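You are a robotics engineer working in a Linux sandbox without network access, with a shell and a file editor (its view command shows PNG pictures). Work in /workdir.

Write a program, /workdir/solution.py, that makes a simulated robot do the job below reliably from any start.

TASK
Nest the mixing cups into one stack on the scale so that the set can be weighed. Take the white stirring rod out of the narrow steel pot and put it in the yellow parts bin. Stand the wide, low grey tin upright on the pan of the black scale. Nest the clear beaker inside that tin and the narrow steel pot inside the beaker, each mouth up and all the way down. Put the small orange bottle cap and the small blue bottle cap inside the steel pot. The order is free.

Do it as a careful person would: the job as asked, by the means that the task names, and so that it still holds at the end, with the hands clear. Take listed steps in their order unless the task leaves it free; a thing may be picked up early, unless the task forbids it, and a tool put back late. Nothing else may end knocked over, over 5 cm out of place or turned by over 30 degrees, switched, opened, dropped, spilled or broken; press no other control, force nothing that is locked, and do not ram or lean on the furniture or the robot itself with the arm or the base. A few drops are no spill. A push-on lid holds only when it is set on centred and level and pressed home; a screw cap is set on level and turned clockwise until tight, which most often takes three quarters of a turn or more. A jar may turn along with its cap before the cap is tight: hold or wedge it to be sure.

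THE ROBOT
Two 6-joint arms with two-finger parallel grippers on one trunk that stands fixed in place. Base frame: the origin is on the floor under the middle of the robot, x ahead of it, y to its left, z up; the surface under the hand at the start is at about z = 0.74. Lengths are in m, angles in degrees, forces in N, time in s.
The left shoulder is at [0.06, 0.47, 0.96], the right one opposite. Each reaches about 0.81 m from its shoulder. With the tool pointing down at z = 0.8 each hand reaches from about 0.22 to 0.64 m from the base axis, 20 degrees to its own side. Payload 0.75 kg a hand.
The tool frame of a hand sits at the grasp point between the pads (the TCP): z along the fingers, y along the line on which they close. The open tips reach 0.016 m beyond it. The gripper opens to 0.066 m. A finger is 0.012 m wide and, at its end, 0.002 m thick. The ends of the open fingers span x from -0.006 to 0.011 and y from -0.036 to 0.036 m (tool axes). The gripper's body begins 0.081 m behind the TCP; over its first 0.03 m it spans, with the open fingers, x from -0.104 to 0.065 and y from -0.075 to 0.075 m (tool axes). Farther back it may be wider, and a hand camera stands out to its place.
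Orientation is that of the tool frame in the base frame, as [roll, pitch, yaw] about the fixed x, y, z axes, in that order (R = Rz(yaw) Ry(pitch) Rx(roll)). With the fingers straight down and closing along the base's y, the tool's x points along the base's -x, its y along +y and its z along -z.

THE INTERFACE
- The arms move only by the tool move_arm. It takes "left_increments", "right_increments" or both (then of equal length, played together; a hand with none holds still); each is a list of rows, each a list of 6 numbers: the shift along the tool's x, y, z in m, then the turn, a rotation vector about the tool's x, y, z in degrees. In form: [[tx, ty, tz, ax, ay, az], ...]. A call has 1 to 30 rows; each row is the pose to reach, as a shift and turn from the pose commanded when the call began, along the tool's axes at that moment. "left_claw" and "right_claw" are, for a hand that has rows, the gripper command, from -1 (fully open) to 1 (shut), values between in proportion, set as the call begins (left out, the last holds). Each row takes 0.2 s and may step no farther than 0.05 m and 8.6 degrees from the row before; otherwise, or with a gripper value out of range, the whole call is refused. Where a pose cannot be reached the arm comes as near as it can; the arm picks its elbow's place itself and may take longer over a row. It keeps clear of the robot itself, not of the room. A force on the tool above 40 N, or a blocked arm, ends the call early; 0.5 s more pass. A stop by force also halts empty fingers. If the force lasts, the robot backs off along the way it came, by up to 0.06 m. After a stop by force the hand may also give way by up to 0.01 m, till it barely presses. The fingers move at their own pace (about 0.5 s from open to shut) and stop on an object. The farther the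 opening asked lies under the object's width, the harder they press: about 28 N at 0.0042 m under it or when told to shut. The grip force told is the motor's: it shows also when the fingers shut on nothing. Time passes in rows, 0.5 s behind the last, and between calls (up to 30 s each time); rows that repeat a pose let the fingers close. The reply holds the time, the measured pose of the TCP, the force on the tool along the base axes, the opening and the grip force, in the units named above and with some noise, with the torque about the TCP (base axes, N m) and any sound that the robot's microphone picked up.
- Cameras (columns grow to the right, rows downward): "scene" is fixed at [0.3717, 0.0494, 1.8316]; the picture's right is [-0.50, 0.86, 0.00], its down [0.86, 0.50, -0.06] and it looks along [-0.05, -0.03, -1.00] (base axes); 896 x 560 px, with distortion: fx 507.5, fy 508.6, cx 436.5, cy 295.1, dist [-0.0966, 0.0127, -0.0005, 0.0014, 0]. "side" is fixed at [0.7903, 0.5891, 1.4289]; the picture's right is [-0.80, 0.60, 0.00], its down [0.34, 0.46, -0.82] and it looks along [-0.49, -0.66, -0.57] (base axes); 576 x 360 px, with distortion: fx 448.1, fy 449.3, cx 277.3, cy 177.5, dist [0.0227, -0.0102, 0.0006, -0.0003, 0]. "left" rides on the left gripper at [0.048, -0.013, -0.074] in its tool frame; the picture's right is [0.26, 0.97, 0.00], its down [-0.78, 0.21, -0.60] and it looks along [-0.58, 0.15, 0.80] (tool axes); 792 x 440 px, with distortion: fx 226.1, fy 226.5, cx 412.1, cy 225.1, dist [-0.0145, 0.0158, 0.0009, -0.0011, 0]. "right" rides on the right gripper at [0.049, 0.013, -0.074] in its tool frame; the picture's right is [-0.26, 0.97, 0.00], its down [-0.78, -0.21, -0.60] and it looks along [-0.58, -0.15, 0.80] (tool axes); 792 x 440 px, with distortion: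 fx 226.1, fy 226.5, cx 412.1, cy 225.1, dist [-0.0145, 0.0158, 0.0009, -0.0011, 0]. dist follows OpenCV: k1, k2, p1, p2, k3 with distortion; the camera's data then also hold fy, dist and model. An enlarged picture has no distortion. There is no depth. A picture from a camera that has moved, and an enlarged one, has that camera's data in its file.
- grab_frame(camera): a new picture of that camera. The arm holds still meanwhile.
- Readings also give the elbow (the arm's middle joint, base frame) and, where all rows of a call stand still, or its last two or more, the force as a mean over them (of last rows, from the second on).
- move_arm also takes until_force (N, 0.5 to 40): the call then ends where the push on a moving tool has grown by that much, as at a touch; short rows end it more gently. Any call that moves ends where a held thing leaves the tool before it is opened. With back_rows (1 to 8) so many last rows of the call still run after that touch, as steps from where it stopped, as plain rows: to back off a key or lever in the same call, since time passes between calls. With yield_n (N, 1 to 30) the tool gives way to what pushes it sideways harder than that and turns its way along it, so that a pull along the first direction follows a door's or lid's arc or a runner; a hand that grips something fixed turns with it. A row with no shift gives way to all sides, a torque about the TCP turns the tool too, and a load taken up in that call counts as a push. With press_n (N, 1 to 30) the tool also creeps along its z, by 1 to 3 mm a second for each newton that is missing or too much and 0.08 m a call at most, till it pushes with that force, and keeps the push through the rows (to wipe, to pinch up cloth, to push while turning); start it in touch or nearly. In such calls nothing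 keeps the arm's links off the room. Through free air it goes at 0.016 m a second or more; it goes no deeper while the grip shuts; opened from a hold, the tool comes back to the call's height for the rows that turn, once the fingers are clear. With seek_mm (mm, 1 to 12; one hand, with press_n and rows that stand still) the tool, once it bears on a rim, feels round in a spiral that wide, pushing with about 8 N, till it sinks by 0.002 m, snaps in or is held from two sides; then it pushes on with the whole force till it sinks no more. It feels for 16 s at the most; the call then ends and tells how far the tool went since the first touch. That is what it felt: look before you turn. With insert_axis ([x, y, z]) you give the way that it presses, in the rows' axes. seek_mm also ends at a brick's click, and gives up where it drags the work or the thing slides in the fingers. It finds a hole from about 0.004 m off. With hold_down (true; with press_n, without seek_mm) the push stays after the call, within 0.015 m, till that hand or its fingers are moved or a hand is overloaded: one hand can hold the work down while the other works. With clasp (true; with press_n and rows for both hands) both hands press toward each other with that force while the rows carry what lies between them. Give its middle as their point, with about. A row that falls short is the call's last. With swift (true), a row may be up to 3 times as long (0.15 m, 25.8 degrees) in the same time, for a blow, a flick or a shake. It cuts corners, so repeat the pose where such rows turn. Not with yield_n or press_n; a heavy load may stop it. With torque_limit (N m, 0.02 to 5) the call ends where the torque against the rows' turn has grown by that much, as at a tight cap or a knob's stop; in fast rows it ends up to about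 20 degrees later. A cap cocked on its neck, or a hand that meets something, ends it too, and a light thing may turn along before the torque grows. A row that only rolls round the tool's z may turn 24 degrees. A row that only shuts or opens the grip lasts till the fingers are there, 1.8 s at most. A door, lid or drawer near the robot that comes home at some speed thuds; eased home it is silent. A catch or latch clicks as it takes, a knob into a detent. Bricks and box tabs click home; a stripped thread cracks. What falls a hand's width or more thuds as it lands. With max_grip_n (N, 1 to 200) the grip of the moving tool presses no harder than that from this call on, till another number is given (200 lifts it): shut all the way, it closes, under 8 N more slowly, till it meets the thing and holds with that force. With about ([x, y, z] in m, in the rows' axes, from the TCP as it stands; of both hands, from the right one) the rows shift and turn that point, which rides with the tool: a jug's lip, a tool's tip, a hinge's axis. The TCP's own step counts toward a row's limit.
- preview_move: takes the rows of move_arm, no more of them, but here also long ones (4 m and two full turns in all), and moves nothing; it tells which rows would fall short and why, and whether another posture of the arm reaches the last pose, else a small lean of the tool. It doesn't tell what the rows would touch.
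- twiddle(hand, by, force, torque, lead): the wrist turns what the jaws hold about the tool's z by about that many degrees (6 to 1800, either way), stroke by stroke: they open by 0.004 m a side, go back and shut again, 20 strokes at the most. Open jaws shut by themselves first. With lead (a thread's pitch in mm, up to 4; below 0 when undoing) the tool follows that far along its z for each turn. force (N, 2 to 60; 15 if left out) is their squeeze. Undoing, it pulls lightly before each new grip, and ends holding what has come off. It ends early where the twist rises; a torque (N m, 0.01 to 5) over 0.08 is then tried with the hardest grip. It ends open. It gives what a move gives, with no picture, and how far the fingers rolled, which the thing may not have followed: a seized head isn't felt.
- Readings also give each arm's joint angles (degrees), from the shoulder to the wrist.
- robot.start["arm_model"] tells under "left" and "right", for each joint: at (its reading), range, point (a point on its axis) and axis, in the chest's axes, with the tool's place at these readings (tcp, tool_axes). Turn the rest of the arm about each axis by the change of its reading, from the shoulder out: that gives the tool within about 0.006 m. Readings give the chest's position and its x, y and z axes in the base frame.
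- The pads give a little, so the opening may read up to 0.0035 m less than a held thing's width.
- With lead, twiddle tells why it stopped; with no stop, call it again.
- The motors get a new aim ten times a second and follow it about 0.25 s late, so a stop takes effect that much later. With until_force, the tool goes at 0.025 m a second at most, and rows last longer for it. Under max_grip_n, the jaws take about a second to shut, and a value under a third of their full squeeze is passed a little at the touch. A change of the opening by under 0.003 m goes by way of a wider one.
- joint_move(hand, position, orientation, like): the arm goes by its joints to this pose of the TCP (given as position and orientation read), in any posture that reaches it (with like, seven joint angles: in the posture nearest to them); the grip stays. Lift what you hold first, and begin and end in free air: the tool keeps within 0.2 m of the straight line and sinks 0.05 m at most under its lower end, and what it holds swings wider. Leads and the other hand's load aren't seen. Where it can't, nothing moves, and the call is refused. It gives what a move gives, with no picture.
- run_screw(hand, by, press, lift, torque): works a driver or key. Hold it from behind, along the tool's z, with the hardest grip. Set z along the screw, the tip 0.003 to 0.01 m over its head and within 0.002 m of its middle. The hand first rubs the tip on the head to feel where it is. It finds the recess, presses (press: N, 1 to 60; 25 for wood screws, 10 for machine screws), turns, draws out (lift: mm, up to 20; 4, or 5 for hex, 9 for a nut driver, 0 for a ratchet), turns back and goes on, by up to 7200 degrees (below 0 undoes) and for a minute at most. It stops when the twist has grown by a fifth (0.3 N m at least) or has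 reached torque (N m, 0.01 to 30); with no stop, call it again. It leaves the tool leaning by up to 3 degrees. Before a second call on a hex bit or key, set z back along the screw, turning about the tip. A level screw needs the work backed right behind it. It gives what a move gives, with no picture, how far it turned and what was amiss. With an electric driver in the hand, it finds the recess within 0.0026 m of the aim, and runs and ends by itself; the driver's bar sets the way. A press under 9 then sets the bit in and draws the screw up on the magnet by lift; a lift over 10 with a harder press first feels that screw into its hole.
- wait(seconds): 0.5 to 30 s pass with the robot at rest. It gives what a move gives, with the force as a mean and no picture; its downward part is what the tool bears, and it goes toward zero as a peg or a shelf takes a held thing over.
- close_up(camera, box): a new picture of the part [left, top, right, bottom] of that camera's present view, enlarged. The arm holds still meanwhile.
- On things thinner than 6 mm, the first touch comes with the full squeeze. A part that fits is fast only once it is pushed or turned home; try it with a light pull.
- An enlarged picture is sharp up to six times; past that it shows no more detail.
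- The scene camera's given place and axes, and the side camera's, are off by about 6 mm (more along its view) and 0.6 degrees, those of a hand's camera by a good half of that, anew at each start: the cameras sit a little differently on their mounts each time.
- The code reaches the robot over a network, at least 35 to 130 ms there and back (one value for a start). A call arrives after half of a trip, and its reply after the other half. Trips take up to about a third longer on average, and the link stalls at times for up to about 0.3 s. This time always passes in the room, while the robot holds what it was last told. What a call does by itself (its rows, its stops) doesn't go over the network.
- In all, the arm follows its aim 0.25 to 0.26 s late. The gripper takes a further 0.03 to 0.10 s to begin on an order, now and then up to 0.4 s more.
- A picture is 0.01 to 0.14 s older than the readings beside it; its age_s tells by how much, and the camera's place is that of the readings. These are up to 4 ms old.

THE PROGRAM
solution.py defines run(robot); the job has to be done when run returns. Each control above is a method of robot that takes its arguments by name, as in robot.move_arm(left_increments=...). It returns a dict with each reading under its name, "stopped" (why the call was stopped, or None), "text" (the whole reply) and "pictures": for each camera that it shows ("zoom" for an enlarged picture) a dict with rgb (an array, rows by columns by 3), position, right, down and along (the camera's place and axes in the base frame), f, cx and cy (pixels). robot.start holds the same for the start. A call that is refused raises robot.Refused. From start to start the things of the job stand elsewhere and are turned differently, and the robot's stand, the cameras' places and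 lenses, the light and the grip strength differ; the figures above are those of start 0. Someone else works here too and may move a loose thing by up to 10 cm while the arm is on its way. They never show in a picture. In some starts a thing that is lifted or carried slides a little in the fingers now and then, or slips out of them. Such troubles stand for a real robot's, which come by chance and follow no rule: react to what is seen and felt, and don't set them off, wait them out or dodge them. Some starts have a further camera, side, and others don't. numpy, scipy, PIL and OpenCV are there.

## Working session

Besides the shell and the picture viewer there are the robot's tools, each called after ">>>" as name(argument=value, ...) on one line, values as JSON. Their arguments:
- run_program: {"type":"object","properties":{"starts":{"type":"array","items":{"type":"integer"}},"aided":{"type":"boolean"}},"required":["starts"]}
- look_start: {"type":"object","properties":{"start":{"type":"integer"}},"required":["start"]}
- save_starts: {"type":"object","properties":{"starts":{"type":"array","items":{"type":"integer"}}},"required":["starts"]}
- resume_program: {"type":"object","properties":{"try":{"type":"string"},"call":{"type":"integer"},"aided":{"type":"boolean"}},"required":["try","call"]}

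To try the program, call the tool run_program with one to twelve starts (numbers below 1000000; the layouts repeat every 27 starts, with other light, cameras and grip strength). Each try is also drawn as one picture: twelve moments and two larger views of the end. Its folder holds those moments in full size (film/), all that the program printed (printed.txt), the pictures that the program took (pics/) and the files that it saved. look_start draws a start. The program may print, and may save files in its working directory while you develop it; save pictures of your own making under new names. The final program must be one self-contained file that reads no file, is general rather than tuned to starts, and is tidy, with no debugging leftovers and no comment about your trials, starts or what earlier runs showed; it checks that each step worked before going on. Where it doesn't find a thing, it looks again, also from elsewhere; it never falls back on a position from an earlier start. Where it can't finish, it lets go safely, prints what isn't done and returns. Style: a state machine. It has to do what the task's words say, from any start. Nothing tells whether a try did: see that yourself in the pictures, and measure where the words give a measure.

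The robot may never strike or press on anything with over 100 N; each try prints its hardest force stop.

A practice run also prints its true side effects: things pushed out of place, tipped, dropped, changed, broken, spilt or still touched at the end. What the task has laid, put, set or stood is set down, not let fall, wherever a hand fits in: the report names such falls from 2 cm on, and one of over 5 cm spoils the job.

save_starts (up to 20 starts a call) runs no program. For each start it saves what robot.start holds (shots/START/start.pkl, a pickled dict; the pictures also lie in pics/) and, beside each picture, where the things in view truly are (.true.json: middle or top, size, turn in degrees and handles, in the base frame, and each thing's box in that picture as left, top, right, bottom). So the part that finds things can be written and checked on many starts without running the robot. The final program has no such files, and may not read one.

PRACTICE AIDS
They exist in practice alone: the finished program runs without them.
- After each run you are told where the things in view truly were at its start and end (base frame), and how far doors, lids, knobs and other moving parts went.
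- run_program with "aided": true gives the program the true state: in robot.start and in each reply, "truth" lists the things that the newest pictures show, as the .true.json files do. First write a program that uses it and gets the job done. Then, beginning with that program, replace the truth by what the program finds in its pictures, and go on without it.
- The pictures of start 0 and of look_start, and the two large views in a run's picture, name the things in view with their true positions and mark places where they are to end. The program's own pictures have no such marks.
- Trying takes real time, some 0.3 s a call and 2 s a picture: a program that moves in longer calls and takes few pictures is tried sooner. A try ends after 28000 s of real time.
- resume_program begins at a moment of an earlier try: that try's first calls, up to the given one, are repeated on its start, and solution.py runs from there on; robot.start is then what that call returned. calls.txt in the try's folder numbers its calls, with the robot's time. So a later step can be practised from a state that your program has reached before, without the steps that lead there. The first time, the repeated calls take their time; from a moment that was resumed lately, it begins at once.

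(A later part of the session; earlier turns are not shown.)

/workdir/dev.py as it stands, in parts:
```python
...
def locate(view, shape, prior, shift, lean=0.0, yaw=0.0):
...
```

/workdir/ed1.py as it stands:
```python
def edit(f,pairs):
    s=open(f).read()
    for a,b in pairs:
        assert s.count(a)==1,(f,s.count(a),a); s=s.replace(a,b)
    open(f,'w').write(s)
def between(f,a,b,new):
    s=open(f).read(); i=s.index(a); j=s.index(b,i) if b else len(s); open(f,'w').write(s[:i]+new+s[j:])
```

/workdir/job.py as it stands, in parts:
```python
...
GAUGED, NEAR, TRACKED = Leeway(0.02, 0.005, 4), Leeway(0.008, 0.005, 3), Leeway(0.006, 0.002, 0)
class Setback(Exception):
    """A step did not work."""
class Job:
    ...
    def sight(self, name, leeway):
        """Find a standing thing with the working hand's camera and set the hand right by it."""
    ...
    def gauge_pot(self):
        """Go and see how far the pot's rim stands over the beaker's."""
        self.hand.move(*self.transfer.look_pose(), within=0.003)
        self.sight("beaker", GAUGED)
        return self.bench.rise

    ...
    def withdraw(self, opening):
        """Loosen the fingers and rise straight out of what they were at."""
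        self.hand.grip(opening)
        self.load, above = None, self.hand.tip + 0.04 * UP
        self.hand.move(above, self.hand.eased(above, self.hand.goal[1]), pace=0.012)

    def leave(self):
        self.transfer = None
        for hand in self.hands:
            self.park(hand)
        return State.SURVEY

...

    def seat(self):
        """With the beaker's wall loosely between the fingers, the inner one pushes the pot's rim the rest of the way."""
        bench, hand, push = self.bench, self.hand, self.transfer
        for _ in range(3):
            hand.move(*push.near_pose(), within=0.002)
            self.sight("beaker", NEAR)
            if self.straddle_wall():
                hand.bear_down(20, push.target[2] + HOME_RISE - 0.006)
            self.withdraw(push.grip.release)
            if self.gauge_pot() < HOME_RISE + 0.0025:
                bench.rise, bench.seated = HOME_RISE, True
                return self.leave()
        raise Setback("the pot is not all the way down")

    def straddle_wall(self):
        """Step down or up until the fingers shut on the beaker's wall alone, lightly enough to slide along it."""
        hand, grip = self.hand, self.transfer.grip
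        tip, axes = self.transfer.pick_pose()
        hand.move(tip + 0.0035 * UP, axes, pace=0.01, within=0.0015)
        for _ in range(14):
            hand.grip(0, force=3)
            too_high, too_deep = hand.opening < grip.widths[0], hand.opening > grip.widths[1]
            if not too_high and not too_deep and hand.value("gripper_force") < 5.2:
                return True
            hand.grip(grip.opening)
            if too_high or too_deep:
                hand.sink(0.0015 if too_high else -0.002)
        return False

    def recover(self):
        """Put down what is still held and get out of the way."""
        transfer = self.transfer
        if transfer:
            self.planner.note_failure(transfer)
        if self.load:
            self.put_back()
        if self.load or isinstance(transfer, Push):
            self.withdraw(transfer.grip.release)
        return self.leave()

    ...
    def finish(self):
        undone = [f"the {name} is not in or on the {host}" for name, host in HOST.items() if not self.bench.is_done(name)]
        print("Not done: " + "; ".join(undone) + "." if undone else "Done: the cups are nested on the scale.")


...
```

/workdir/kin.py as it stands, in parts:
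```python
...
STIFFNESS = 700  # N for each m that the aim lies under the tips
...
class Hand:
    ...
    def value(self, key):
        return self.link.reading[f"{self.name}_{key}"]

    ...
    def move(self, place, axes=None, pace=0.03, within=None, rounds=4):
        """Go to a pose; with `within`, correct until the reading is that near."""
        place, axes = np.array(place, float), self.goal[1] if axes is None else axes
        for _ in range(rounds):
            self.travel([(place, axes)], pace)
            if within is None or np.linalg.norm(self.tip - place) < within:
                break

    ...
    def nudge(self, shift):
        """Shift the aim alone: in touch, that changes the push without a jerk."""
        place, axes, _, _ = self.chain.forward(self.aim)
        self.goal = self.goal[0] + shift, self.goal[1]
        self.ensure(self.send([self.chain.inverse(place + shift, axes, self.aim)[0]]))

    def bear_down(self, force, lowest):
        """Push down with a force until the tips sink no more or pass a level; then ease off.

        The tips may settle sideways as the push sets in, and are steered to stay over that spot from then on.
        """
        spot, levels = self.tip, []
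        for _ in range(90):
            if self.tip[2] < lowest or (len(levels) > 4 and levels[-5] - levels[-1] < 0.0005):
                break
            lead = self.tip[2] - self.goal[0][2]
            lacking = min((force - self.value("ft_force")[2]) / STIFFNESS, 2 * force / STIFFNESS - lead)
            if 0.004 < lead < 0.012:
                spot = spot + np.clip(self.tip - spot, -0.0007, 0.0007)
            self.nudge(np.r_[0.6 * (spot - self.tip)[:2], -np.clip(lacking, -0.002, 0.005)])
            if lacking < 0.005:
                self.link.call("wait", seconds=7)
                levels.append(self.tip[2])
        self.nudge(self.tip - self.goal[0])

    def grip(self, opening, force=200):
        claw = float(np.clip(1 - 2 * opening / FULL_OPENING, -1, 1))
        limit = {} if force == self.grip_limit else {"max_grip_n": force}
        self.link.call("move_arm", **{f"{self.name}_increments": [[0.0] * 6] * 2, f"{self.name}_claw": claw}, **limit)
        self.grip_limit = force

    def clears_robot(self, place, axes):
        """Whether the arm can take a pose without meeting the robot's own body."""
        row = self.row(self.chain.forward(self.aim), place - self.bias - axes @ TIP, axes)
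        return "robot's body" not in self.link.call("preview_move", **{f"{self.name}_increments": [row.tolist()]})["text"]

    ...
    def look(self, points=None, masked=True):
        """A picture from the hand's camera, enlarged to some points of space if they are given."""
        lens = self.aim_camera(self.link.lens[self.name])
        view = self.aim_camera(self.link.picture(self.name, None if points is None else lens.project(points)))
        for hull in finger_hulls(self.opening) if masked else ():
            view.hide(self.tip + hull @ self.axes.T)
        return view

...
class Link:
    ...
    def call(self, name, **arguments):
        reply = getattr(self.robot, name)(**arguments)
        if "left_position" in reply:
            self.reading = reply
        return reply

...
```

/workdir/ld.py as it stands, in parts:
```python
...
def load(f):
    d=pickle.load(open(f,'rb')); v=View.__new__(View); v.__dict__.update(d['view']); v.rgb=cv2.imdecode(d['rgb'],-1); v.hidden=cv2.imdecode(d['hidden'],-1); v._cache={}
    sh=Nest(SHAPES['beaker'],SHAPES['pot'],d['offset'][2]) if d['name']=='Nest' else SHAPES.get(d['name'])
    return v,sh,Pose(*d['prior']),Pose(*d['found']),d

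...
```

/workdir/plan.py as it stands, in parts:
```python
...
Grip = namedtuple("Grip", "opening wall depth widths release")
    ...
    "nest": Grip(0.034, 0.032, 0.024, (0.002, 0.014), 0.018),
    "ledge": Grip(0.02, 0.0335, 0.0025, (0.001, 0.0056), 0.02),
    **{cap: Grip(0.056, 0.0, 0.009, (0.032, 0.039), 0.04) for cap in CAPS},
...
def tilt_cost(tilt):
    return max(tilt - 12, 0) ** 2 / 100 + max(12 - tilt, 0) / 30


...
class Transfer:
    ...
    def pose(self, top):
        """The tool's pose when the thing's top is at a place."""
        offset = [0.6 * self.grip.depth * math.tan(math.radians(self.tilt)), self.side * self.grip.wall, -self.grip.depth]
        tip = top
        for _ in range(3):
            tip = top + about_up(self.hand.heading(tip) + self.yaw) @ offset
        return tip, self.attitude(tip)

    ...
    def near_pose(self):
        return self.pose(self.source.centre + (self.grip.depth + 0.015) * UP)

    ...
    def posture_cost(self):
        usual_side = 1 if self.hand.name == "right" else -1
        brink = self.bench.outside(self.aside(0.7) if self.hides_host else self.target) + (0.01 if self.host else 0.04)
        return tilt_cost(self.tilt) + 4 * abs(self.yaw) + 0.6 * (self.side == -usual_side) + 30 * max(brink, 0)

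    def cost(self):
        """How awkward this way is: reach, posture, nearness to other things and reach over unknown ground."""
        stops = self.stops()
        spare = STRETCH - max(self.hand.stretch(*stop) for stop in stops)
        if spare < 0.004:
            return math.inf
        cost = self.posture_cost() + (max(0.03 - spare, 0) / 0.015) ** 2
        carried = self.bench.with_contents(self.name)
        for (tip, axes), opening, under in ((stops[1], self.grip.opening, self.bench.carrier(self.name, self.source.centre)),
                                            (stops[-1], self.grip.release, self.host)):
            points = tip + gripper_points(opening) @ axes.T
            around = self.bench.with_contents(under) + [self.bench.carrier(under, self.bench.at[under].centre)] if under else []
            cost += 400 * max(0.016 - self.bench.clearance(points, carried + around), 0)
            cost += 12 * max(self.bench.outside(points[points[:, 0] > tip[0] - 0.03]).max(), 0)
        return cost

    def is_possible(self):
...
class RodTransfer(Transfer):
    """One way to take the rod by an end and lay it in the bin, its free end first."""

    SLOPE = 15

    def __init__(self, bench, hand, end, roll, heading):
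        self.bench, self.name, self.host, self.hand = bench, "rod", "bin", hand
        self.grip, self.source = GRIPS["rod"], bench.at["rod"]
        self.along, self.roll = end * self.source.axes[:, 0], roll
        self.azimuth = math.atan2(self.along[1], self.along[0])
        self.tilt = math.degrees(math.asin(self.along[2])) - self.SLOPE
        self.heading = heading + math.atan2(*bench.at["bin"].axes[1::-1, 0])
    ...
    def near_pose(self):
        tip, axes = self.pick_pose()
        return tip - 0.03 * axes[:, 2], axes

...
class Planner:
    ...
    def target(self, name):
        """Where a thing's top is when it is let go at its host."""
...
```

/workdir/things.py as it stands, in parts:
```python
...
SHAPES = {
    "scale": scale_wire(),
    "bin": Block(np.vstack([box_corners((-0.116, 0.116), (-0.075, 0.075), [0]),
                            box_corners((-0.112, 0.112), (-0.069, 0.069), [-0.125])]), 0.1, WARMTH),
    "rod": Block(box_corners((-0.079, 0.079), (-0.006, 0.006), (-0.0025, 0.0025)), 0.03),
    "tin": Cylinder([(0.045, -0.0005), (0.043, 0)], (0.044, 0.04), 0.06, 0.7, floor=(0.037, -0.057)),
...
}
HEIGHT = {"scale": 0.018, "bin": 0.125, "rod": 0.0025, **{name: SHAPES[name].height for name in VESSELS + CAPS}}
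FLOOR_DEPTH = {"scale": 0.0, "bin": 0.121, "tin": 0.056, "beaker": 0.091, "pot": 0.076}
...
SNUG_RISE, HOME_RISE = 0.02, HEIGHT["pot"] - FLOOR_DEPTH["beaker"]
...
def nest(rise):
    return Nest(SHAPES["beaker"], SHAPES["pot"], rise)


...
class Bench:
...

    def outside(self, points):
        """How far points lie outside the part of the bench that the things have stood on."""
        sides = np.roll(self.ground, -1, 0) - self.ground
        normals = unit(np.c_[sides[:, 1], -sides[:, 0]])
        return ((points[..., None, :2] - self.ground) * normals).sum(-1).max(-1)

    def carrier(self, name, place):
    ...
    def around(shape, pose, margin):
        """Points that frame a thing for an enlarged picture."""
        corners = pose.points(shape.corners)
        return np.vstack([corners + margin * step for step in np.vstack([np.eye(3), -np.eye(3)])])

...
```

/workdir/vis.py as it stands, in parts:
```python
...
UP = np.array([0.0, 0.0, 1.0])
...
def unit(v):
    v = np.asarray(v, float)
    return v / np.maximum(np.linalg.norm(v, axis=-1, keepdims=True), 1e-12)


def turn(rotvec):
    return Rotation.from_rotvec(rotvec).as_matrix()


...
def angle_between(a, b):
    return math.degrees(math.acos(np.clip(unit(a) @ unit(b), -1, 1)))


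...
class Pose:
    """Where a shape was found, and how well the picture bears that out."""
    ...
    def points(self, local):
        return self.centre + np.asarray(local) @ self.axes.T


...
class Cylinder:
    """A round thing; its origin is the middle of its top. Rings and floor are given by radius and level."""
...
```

View /workdir/v/a.png

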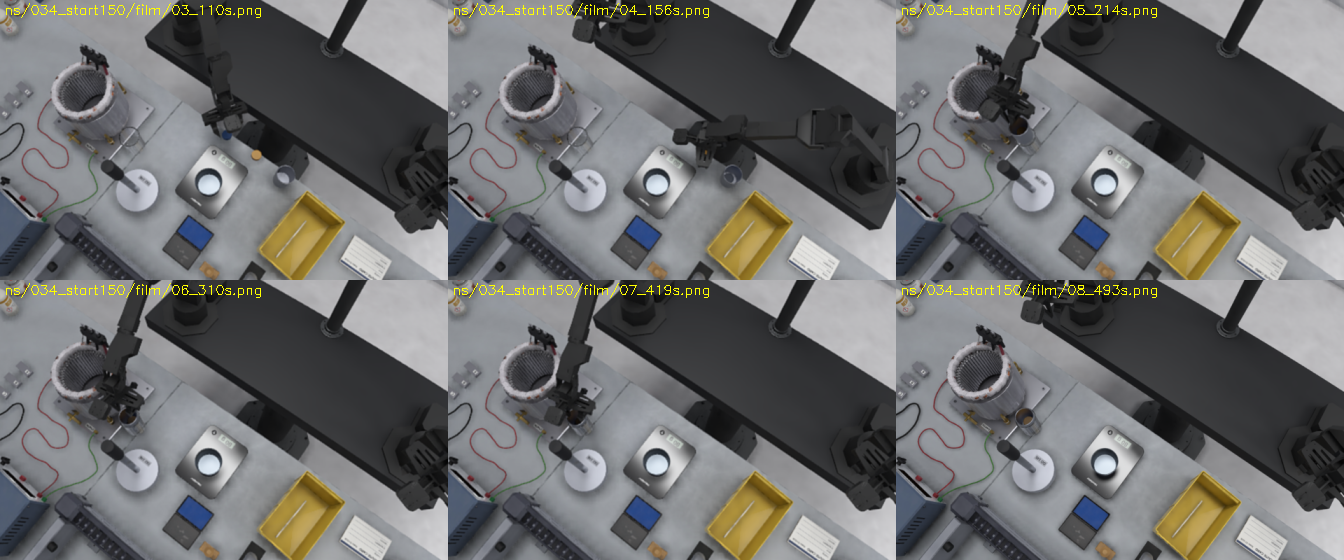

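```bash
cd /workdir && for s in 152 135 157 149; do echo "=== $s"; sed -n "/==> ('rod'/,/^SURVEY/p" runs/034_start$s/log.txt | cut -c1-220; done; for s in 135 137 141 142 149 152 157 160; do echo "== $s"; grep -E "==> \('push|shut.*w 0.00[2-6]. Fg [0-9]\.|bear|gauge" runs/034_start$s/log.txt | tail -7 | cut -c1-330 | grep -v 'z/lead/F 1[0-9]\.' ; done
```

```text
=== 152
  ==> ('rod', 'left', 1, 0) host bin tilt 45 cost 0.8 0
APPROACH #13 t=8 real 57 w 0.0660 tip [ 269.   388.4 1077.1] bias [0. 0. 0.] skew [0. 0. 0.]
   L016 #16 fit pot off [10.4 -7.8  1.9] lean [-2.1  0.7] sup 0.95 seen 1.00
GRASP #17 t=24 real 67 w 0.0400 tip [350.5  87.  884.5] bias [-7.3  6.8 -1.5] skew [ 1.9  0.8 -0.8]
   shut #20 w 0.0037 Fg 32.7 tip [ -0.  -36.5  48.6]
  load [58.6  1.7 10. ] lean [-57.3   0.6] w 0.0037
CARRY #21 t=30 real 74 w 0.0037 tip [349.5  47.  958. ] bias [-7.3  6.8 -1.5] skew [ 1.9  0.8 -0.8]
ALIGN #22 t=35 real 79 w 0.0037 tip [526.1 258.8 929.4] bias [-7.3  6.8 -1.5] skew [ 1.9  0.8 -0.8]
   L017 #23 has_moved bin off [ 1.2 -1.7 -1.4] lean [0. 0.] sup 0.78 seen 0.56
  load [58.6  1.7 10. ] lean [-13.9 -55.5] w 0.0037
LOWER #23 t=35 real 82 w 0.0037 tip [526.1 258.8 929.4] bias [-7.3  6.8 -1.5] skew [ 1.9  0.8 -0.8]
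   sink #25 8.0 lag 0.4 side [-1.2  0. ] F [2.9, -0.1, 5.5] w 0.0037 
RELEASE #25 t=40 real 87 w 0.0037 tip [526.  258.5 777.4] bias [-7.3  6.8 -1.5] skew [ 1.9  0.8 -0.8]
SURVEY #29 t=48 real 96
=== 135
  ==> ('rod', 'left', 1, 0) host bin tilt 44 cost 0.4 0
APPROACH #13 t=9 real 42 w 0.0660 tip [ 270.1  388.5 1077.2] bias [0. 0. 0.] skew [0. 0. 0.]
   L016 #16 fit pot off [-4.  -5.9 -0.3] lean [ 1.3 -1.3] sup 0.95 seen 1.00
GRASP #18 t=26 real 54 w 0.0400 tip [321.3  97.4 885.1] bias [2.1 7.8 0.1] skew [-1.2 -1.3  0.5]
   shut #21 w 0.0039 Fg 24.8 tip [ -0.3 -34.   48.4]
  load [59.2 -0.   8.5] lean [-57.3   1.5] w 0.0039
CARRY #22 t=32 real 62 w 0.0039 tip [322.   55.  957.2] bias [2.1 7.8 0.1] skew [-1.2 -1.3  0.5]
ALIGN #23 t=37 real 68 w 0.0039 tip [461.3 199.5 932.9] bias [2.1 7.8 0.1] skew [-1.2 -1.3  0.5]
   L017 #24 has_moved bin off [0.1 0.2 1.1] lean [ 0. -0.] sup 0.95 seen 0.34
  load [59.2 -0.   8.5] lean [-57.2   1.7] w 0.0039
LOWER #24 t=37 real 74 w 0.0039 tip [461.3 199.5 932.9] bias [2.1 7.8 0.1] skew [-1.2 -1.3  0.5]
   sink #26 8.0 lag 1.6 side [-2.   1.8] F [3.7, -3.5, 10.6] w 0.0039 
RELEASE #26 t=41 real 82 w 0.0039 tip [461.1 196.1 778.6] bias [2.1 7.8 0.1] skew [-1.2 -1.3  0.5]
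SURVEY #30 t=51 real 92
=== 157
  ==> ('rod', 'left', 1, 0) host bin tilt 45 cost 1.6 0
APPROACH #13 t=7 real 44 w 0.0659 tip [ 268.4  389.4 1076.8] bias [0. 0. 0.] skew [0. 0. 0.]
   L016 #16 fit pot off [ -6.8 -11.4  -2.2] lean [-1.2 -1. ] sup 0.94 seen 1.00
   mv [ 2.   0.3 -0.6] [-1.9  1.2 -2. ] [ 1.2  1.8 -0.8] [-0.1  0.7 -0.6] q [  63.9   36.6 -100. ]
GRASP #20 t=27 real 57 w 0.0400 tip [346.   96.4 884.9] bias [ 8.6 12.9  1.6] skew [ 1.1 -1.  -0.4]
   shut #23 w 0.0041 Fg 25.0 tip [ -0.4 -36.8  48. ]
  load [59.   0.7  7.7] lean [-57.1   3.7] w 0.0041
CARRY #24 t=33 real 66 w 0.0041 tip [343.9  55.1 956.7] bias [ 8.6 12.9  1.6] skew [ 1.1 -1.  -0.4]
ALIGN #25 t=38 real 73 w 0.0041 tip [499.7 180.8 934.8] bias [ 8.6 12.9  1.6] skew [ 1.1 -1.  -0.4]
   L017 #26 has_moved bin off [-1.2 -0.6  0.6] lean [0. 0.] sup 0.90 seen 0.40
  load [59.   0.7  7.7] lean [-51.   25.8] w 0.0041
LOWER #26 t=38 real 76 w 0.0041 tip [499.7 180.8 934.8] bias [ 8.6 12.9  1.6] skew [ 1.1 -1.  -0.4]
   sink #28 8.0 lag -0.5 side [-0.8 -1.3] F [-4.2, 4.3, 6.4] w 0.0041 
RELEASE #28 t=42 real 80 w 0.0041 tip [497.3 179.4 776.5] bias [ 8.6 12.9  1.6] skew [ 1.1 -1.  -0.4]
SURVEY #32 t=52 real 90
=== 149
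  ==> ('rod', 'left', 1, 0) host bin tilt 45 cost 0.5 0
APPROACH #14 t=9 real 56 w 0.0659 tip [ 268.7  389.3 1076.7] bias [0. 0. 0.] skew [0. 0. 0.]
   L017 #17 fit pot off [  7.4 -21.1   7.6] lean [0.8 3.4] sup 0.95 seen 0.84
   mv [ 1.3  2.4 -0.5] [ 0.1  1.7 -1.9] [-1.7  1.4 -1.4] [-0.5 -0.5 -0.6] q [  63.2   43.1 -108.2]
GRASP #21 t=29 real 69 w 0.0400 tip [345.4 188.4 884.8] bias [-8.5 16.4 -6.3] skew [-0.9  3.4  0.4]
   shut #24 w 0.0040 Fg 22.3 tip [  1.  -36.5  47.8]
  load [58.6 -0.3 12.1] lean [-57.2   1.5] w 0.004
CARRY #25 t=35 real 75 w 0.0040 tip [345.9 146.  957. ] bias [-8.5 16.4 -6.3] skew [-0.9  3.4  0.4]
ALIGN #26 t=39 real 81 w 0.0040 tip [468.8 199.  932.8] bias [-8.5 16.4 -6.3] skew [-0.9  3.4  0.4]
   L018 #27 has_moved bin off [ 0.2 -0.5  0.6] lean [-0.  0.] sup 0.69 seen 0.63
  load [58.6 -0.3 12.1] lean [-57.    4.9] w 0.004
LOWER #27 t=39 real 84 w 0.0040 tip [468.8 199.  932.8] bias [-8.5 16.4 -6.3] skew [-0.9  3.4  0.4]
   sink #29 8.0 lag -4.6 side [-1.3  0.8] F [-17.2, 11.0, 2.2] w 0.0040 
RELEASE #29 t=43 real 89 w 0.0040 tip [466.5 199.7 772.4] bias [-8.5 16.4 -6.3] skew [-0.9  3.4  0.4]
SURVEY #33 t=52 real 99
== 135
   gauge -5.5 off [-3.  -2.6 -1.1] sup 0.81 
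   gauge -6.0 off [0.2 0.  0.9] sup 0.90 
   shut #236 w 0.0028 Fg 3.9 tip [-16.1  27.5  -1.3]
   bear #266 120 s from [-16.1  27.5  -1.3] z/lead/F -1.3/-2/6 -2.3/2/8 -3.7/5/12 -4.1/10/17 -4.8/14/18 -5.6/16/19 -6.1/17/19 -7.0/18/18 -7.5/20/21 -8.1/18/20 -8.4/18/20 -8.7/18/18 -9.4/20/22 -9.4/18/20 -9.4/18/19 -9.5/19/22 -9.5/17/18 side [1.4 1. ] F [0.1, -0.7, 18.1] w 0.0030 
   gauge -11.0 off [ 4.5 -6.7 -0.6] sup 0.80 
   gauge -11.0 off [-1.8  1.3  0.2] sup 0.81 
   gauge -11.0 off [0.3 0.3 0.3] sup 0.90 
== 137
   gauge -5.0 off [ 1.5 -0.  -2.1] sup 0.78 
   gauge -5.0 off [0.7 0.4 0.8] sup 0.91 
   shut #253 w 0.0032 Fg 2.3 tip [-30.4 -16.1   0.1]
   bear #284 113 s from [-30.4 -16.1   0.1] z/lead/F 0.1/-1/5 -0.5/4/10 -3.3/6/10 -3.4/11/15 -3.4/16/19 -4.2/16/15 -4.3/21/22 -4.9/18/16 -5.1/23/22 -5.6/21/18 -6.4/23/19 -6.8/24/19 -7.6/25/20 -8.0/24/18 -8.4/26/20 -8.8/25/19 -8.8/26/21 -8.8/25/18 -8.9/28/22 side [ 1.  -1.5] F [1.1, -0.7, 22.5] w 0.0038 
   gauge -10.5 off [ 6.3 -0.5 -1.1] sup 0.77 
   gauge -11.0 off [-5.2  4.3  3.7] sup 0.93 
   gauge -11.0 off [-1.1  0.9  1.3] sup 0.90 
== 141
   shut #275 w 0.0026 Fg 5.2 tip [-28.8  18.8  -0.8]
   shut #277 w 0.0026 Fg 5.8 tip [-28.7  18.8  -1. ]
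   shut #279 w 0.0026 Fg 5.1 tip [-28.5  18.8  -1.1]
   bear #306 104 s from [-28.5  18.8  -1.1] z/lead/F -1.1/-2/2 -1.2/3/6 -4.1/5/10 -4.3/10/16 -4.5/15/20 -5.2/14/18 -6.0/16/17 -6.5/20/20 -7.2/19/20 -8.0/19/19 -8.5/19/20 -9.0/19/20 -9.0/20/21 -9.0/18/19 -9.1/19/18 -9.2/22/25 side [0.1 0.9] F [-2.3, -1.7, 25.1] w 0.0029 
   gauge -11.0 off [ 5.7 -0.3 -0.6] sup 0.85 
   gauge -11.0 off [ 1.3 -0.4  0.8] sup 0.84 
   gauge -11.0 off [-0.1 -0.4  0.5] sup 0.93 
== 142
   gauge -4.5 off [-0.8  6.6 -0.9] sup 0.84 
   gauge -4.5 off [ 0.3 -0.5  1.1] sup 0.94 
   shut #288 w 0.0036 Fg 4.1 tip [27.1 19.2  0.7]
   bear #331 165 s from [27.1 19.2  0.7] z/lead/F 0.7/-0/5 0.3/4/10 -0.8/8/14 -0.6/13/18 -1.2/15/19 -1.3/17/19 -1.4/18/20 -2.7/17/16 -2.9/22/24 -3.6/19/21 -3.9/17/16 -4.1/22/23 -4.7/20/19 -5.8/20/20 -6.2/20/24 -6.7/17/16 -6.8/22/23 -7.3/20/20 -7.8/19/19 -8.1/20/19 -8.5/21/21 -8.9/19/18 -9.1/21/21 -9.0/20/20 -9.0/19/22 side [ 1.8
   gauge -10.5 off [-3.7 -3.5 -1.1] sup 0.84 
   gauge -11.0 off [ 0.5  4.6 -0.3] sup 0.77 
   gauge -11.0 off [-0.1 -0.2  0.5] sup 0.91 
== 149
   gauge -5.5 off [ 2.6 -5.  -0.4] sup 0.89 
   gauge -5.0 off [-0.8  1.  -0.3] sup 0.96 
   shut #251 w 0.0029 Fg 3.4 tip [-30.3  17.5  -2.4]
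   bear #281 118 s from [-30.3  17.5  -2.4] z/lead/F -2.4/-2/2 -2.7/3/8 -3.1/7/13 -3.1/12/18 -3.6/15/17 -4.2/18/17 -5.0/21/20 -5.5/20/19 -6.3/21/21 -6.9/19/18 -7.4/22/22 -8.0/19/19 -8.4/21/19 -8.5/22/19 -8.7/23/21 -8.7/21/20 -8.8/21/19 side [1.2 1.1] F [-0.3, -2.0, 18.8] w 0.0036 
   gauge -10.5 off [ 4.5 -3.9 -0.4] sup 0.89 
   gauge -11.0 off [-0.6  4.7  0.8] sup 0.84 
   gauge -11.0 off [ 0.2 -0.   0.3] sup 0.90 
== 152
   gauge -6.0 off [-0.5 -0.4  0.4] sup 0.96 
   shut #292 w 0.0028 Fg 5.3 tip [27.4 18.3 -0.7]
   shut #294 w 0.0028 Fg 4.8 tip [26.7 18.8 -2.1]
   bear #322 103 s from [26.7 18.8 -2.1] z/lead/F -2.1/-3/5 -2.1/2/8 -4.6/4/11 -4.7/9/16 -4.7/14/18 -5.0/17/16 -5.1/22/22 -5.6/19/17 -6.3/23/20 -6.7/23/18 -7.1/25/19 -8.0/26/20 -8.5/26/20 -8.8/25/21 -8.8/23/19 -8.8/25/21 -8.9/24/19 side [ 1.3 -0.9] F [-0.9, 0.2, 19.4] w 0.0028 
   gauge -10.5 off [-3.7 -4.2 -0.6] sup 0.94 
   gauge -11.0 off [-1.   0.   1.9] sup 0.83 
   gauge -11.0 off [-0.2  0.3  0.1] sup 0.90 
== 157
   gauge -5.5 off [ 3.1 -2.  -0.6] sup 0.86 
   gauge -5.5 off [-0.3 -0.   0.4] sup 0.92 
   shut #281 w 0.0033 Fg 4.2 tip [-29.1  17.5   0.7]
   bear #314 128 s from [-29.1  17.5   0.7] z/lead/F 0.7/-0/6 0.1/4/8 -3.1/6/9 -3.4/11/16 -3.3/16/19 -4.2/16/18 -4.8/19/19 -5.6/20/19 -6.2/22/22 -6.4/19/19 -6.7/21/19 -7.1/22/21 -7.5/20/18 -7.9/22/21 -8.2/21/20 -8.5/21/21 -8.6/20/20 -8.6/20/20 -8.6/20/19 side [2.5 1.9] F [-0.2, -1.8, 18.6] w 0.0033 
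   gauge -9.5 off [10.2 -0.4 -1.8] sup 0.84 
   gauge -11.0 off [-0.1  2.5 -1.7] sup 0.81 
   gauge -11.0 off [0.1 0.3 0.1] sup 0.89 
== 160
   gauge -6.0 off [-7.1 -3.1 -1.3] sup 0.90 
   gauge -6.0 off [ 0.4 -0.6  0.4] sup 0.95 
   shut #245 w 0.0035 Fg 3.7 tip [-17.4  28.6  -0.1]
   bear #276 122 s from [-17.4  28.6  -0.1] z/lead/F -0.1/-1/3 -3.7/0/8 -4.2/5/13 -4.5/9/19 -5.4/11/19 -6.6/11/20 -7.0/11/18 -7.4/13/22 -7.7/11/17 -8.2/14/22 -8.7/12/16 -8.7/17/25 -9.2/14/22 -9.7/12/18 -9.9/15/22 -9.8/13/19 -9.9/14/22 -9.8/13/17 side [3.3 2.8] F [-1.2, -0.8, 17.1] w 0.0042 
   gauge -11.0 off [ 5.6  1.2 -0.8] sup 0.86 
   gauge -11.0 off [ 1.8 -0.2 -1.1] sup 0.87 
   gauge -11.0 off [ 0.9 -0.6  1.1] sup 0.94 
```

```bash
cd /workdir && python - <<'E'
from ed1 import *
between('job.py','    def seat(self):','    def recover','''    def seat(self):
        """With the beaker's wall loosely between the fingers, the inner one pushes the pot's rim the rest of the way."""
        bench, hand, push = self.bench, self.hand, self.transfer
        (thinnest, thickest), trim = push.grip.widths, 0.0
        for _ in range(5):
            hand.grip(push.grip.opening)
            hand.move(*push.near_pose(), within=0.002)
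            self.sight("beaker", NEAR)
            tip, axes = push.pose(push.target + (bench.rise / 2 + trim) * UP)
            hand.creep_down(tip, axes)
            width = hand.pinch_lightly(push.grip.opening)
            if thinnest < width < thickest:
                offset, inward = push.target - hand.tip, unit((push.target - tip) * [1, 1, 0])
                hand.bear_down(20, push.target[2] + HOME_RISE - 0.003, 0.0025 * inward, lambda: self.beaker_tips(offset))
            else:
                trim += 0.002 if width > thinnest else -0.002
            self.withdraw(push.grip.release if hand.opening > thinnest else 0)
            if self.gauge_pot() < HOME_RISE + 0.0025:
                bench.rise, bench.seated = HOME_RISE, True
                return self.leave()
        raise Setback("the pot is not all the way down")

    def beaker_tips(self, offset):
        """Whether the beaker, whose mouth lies at an offset from the fingertips, begins to lean under their push."""
        guess = Pose(np.r_[(self.hand.tip + offset)[:2], self.transfer.target[2]])
        found = locate(self.hand.look(self.bench.around(GLASS, guess, 0.015)), GLASS, guess, [0.005] * 3, 10)
        return found.support < 0.4 or angle_between(found.axis, UP) > 5

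''')
between('kin.py','    def bear_down','    def grip(self','''    def creep_down(self, place, axes):
        """Come down to a place without passing it: the last of the way by nudges, with the joints' friction all one way."""
        self.move(place + 0.006 * UP, axes, pace=0.005)
        for _ in range(16):
            way = place - self.tip
            if way[2] > -0.0006:
                break
            self.nudge(np.r_[0.3 * way[:2], max(0.7 * way[2], -0.003)])
        self.goal = self.tip, axes

    def bear_down(self, force, lowest, aside=0.0, alarm=lambda: False):
        """Push down with a force until the tips sink no more, pass a level or the alarm holds; then ease off.

        The tips may settle sideways as the push sets in; from then on they are steered to that spot, shifted by `aside`.
        """
        spot, levels = self.tip, []
        for _ in range(90):
            if self.tip[2] < lowest or (len(levels) > 4 and levels[-5] - levels[-1] < 0.0005):
                break
            lead = self.tip[2] - self.goal[0][2]
            lacking = min((force - self.value("ft_force")[2]) / STIFFNESS, 2 * force / STIFFNESS - lead)
            if 0.004 < lead < 0.012:
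                spot = spot + np.clip(self.tip - spot, -0.0007, 0.0007)
            self.nudge(np.r_[0.6 * (spot + aside * (lead > 0.006) - self.tip)[:2], -np.clip(lacking, -0.002, 0.005)])
            if lacking < 0.005:
                self.link.call("wait", seconds=7)
                levels.append(self.tip[2])
                if alarm():
                    break
        self.nudge(self.tip - self.goal[0])

''')
edit('kin.py',[('''    def clears_robot''','''    def pinch_lightly(self, opening):
        """Shut on a thin wall so that the fingers can slide along it; a touch that came too hard is made anew."""
        for _ in range(4):
            self.grip(opening)
            self.grip(0, force=3)
            if self.value("gripper_force") < 6.5 or self.opening < 0.001:
                break
        return self.opening

    def clears_robot''')])
edit('things.py',[('''HEIGHT = {"scale"''','''GLASS = Cylinder(SHAPES["beaker"].rings, SHAPES["beaker"].radii, SHAPES["beaker"].height, 1.0)  # the beaker, backed by the pot
HEIGHT = {"scale"'''),
('''    def outside(self, points):
        """How far points lie outside the part of the bench that the things have stood on."""
        sides = np.roll(self.ground, -1, 0) - self.ground
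        normals = unit(np.c_[sides[:, 1], -sides[:, 0]])
        return ((points[..., None, :2] - self.ground) * normals).sum(-1).max(-1)
''','''    def outside(self, points, near_side=True):
        """How far points lie outside the part of the bench that the things have stood on.

        Past its near side the bench may end; past its other sides something tall may stand.
        """
        sides = np.roll(self.ground, -1, 0) - self.ground
        normals = unit(np.c_[sides[:, 1], -sides[:, 0]])
        return ((points[..., None, :2] - self.ground) * normals).sum(-1)[..., near_side | (normals[:, 0] > -0.7)].max(-1)
''')])
edit('plan.py',[('"ledge": Grip(0.02, 0.0335, 0.0025, (0.001, 0.0056), 0.02)','"ledge": Grip(0.02, 0.0335, -0.0015, (0.001, 0.0054), 0.011)'),
('''            cost += 12 * max(self.bench.outside(points[points[:, 0] > tip[0] - 0.03]).max(), 0)
        return cost
''','''            unknown = self.bench.outside(points[points[:, 0] > tip[0] - 0.03], near_side=False).max()
            cost += 12 * max(unknown, 0) + 40 * max(unknown - 0.03, 0)
        return cost
'''),
('''        return tilt_cost(self.tilt) + 4 * abs(self.yaw) + 0.6 * (self.side == -usual_side) + 30 * max(brink, 0)
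''','''        cramped = self.bench.outside(self.target, near_side=False) + 0.065 if self.host == "beaker" else 0
        return (tilt_cost(self.tilt) + 4 * abs(self.yaw) + 0.6 * (self.side == -usual_side)
                + 30 * max(brink, 0) + 250 * max(cramped, 0))
'''),
('SLOPE = 15','SLOPE = 18')])
edit('job.py',[('''f"the {name} is not in or on the {host}"''','''f"the {name} is not in its place ({host})"''')])
E
cat t18.py; cat > t37.py <<'E'
from ld import *
import glob,re
E=[]
for d in sorted(glob.glob('runs/034_start*')):
    last=None; st=''; k=0
    for l in open(d+'/log.txt'):
        m=re.match(r'\s+L(\d+) #\d+ fit Nest',l)
        if m: last=int(m.group(1))
        if re.match('[A-Z]',l): st=l.split()[0]; k=0
        m=re.match(r'\s+gauge (\S+) off \[(.*)\] sup (\S+)',l)
        if m and last and st=='SEAT' and k==0:
            k=1; v,sh,prior,found,dd=load(d+'/L%03d.pkl'%last); a=locate(v,nest(float(m.group(1))/1000),prior,[.005]*3,4)
            out=[]
            for ln in ((0,0),(6,0),(0,-6),(-5,5)):
                g=Pose(a.centre+[.001,-.001,.001],turn(np.radians([ln[0],ln[1],0]))@a.axes)
                f=locate(v,GLASS,g,[.005]*3,10); out.append('%.1f/%.2f'%(angle_between(f.axis,a.axis),f.support))
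            print(d[-8:],'nest lean %.1f'%angle_between(a.axis,UP),*out)
E
python t37.py
```

```text
from t10 import *
from plan import *
import sys,time
class R: pass
Hand.clears_robot=lambda *a: True
def world(s):
    r=R(); r.start=start(s); L=Link(r); hands=[Hand(L,'left'),Hand(L,'right')]; th=things(s); B=Bench(); v=L.lens['scene']
    for h,sg in zip(hands,(1,-1)):
        p=np.array([.27,sg*.39,1.08]); q=h.path(h.tip,h.joints(),[(p,h.posture(p,0))],.04)[-1]; at,A,_,_=h.chain.forward(q)
        L.reading=dict(L.reading); L.reading[h.name+'_position']=at; L.reading[h.name+'_orientation']=Rotation.from_matrix(A).as_euler('xyz',degrees=True)
        j=np.zeros(7); j[h.chain.used]=np.degrees(q); L.reading[h.name+'_joint angles']=j; h.goal=p,A
    for n,k in {'scale':'bench scale pan','bin':'repair kit bin','tin':'scrap tin','beaker':'lab beaker','pot':'stirrer pot','blue cap':'blue','orange cap':'orange'}.items():
        t=th[k]; B.settle(v,n,Pose(np.r_[(t.get('centre') or t['top'])[:2],BENCH+HEIGHT[n]],about_up(math.radians(t['yaw']+90))))
    B.at['rod']=leaning_rod(B.at['pot'],-np.pi/2); return B,hands
if __name__=='__main__':
  for s in range(int(sys.argv[1]),int(sys.argv[2])):
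    B,hands=world(s); P=Planner(B,hands); o='%2d'%s; t0=time.time()
    for i in range(11):
        t=P.next()
        if not t: break
        if isinstance(t,Push): o+=' | push %s t%d'%(t.hand.name[0],t.tilt); B.seated=True; B.rise=HOME_RISE
        elif t.name=='rod':
            o+=' rod %s c%.1f'%(t.hand.name[0],t.cost()); B.at['rod']=Pose(B.at['bin'].centre-.1185*UP,B.at['bin'].axes)
        else:
            o+=' | %s%s %s%d%s%s %.1f%s'%(t.name[:3],'' if t.host else '>%.2f,%.2f'%tuple(t.target[:2]),t.hand.name[0],t.tilt,'y%.0f'%np.degrees(t.yaw) if t.yaw else '','+' if t.side>0 else '-' if t.side else '',t.cost(),' S%.0f'%(np.linalg.norm(t.stations()[0]-t.hover())*1000) if t.host=='tin' else '')
            B.relocate(t.name,t.target-(.06*UP if t.name in CAPS and t.host else 0))
    print(o,'%.0fs'%(time.time()-t0),[n for n in HOST if not B.is_done(n)] or '',flush=True)
start135 nest lean 0.1 0.4/0.88 0.3/0.87 0.2/0.88 0.1/0.89
start137 nest lean 0.2 0.5/0.90 0.2/0.93 0.2/0.93 0.2/0.93
start141 nest lean 0.1 0.1/0.95 0.2/0.95 0.1/0.95 0.2/0.95
start142 nest lean 0.2 0.1/0.95 0.1/0.95 0.1/0.95 0.1/0.95
start145 nest lean 0.1 0.1/0.96 0.4/0.94 1.1/0.92 0.1/0.96
start149 nest lean 0.2 0.4/0.95 0.1/0.96 0.3/0.95 0.4/0.95
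start152 nest lean 0.0 0.0/0.95 0.1/0.95 0.0/0.95 0.1/0.95
start153 nest lean 0.2 0.1/0.95 0.1/0.95 0.1/0.95 0.2/0.95
start156 nest lean 0.1 0.0/0.97 0.0/0.97 0.0/0.97 0.0/0.97
start156 nest lean 0.2 0.1/0.93 0.1/0.93 0.1/0.93 0.1/0.93
start157 nest lean 0.0 0.1/0.93 0.1/0.93 0.1/0.93 0.1/0.93
start160 nest lean 0.0 0.2/0.95 0.1/0.94 0.2/0.95 0.1/0.94
```

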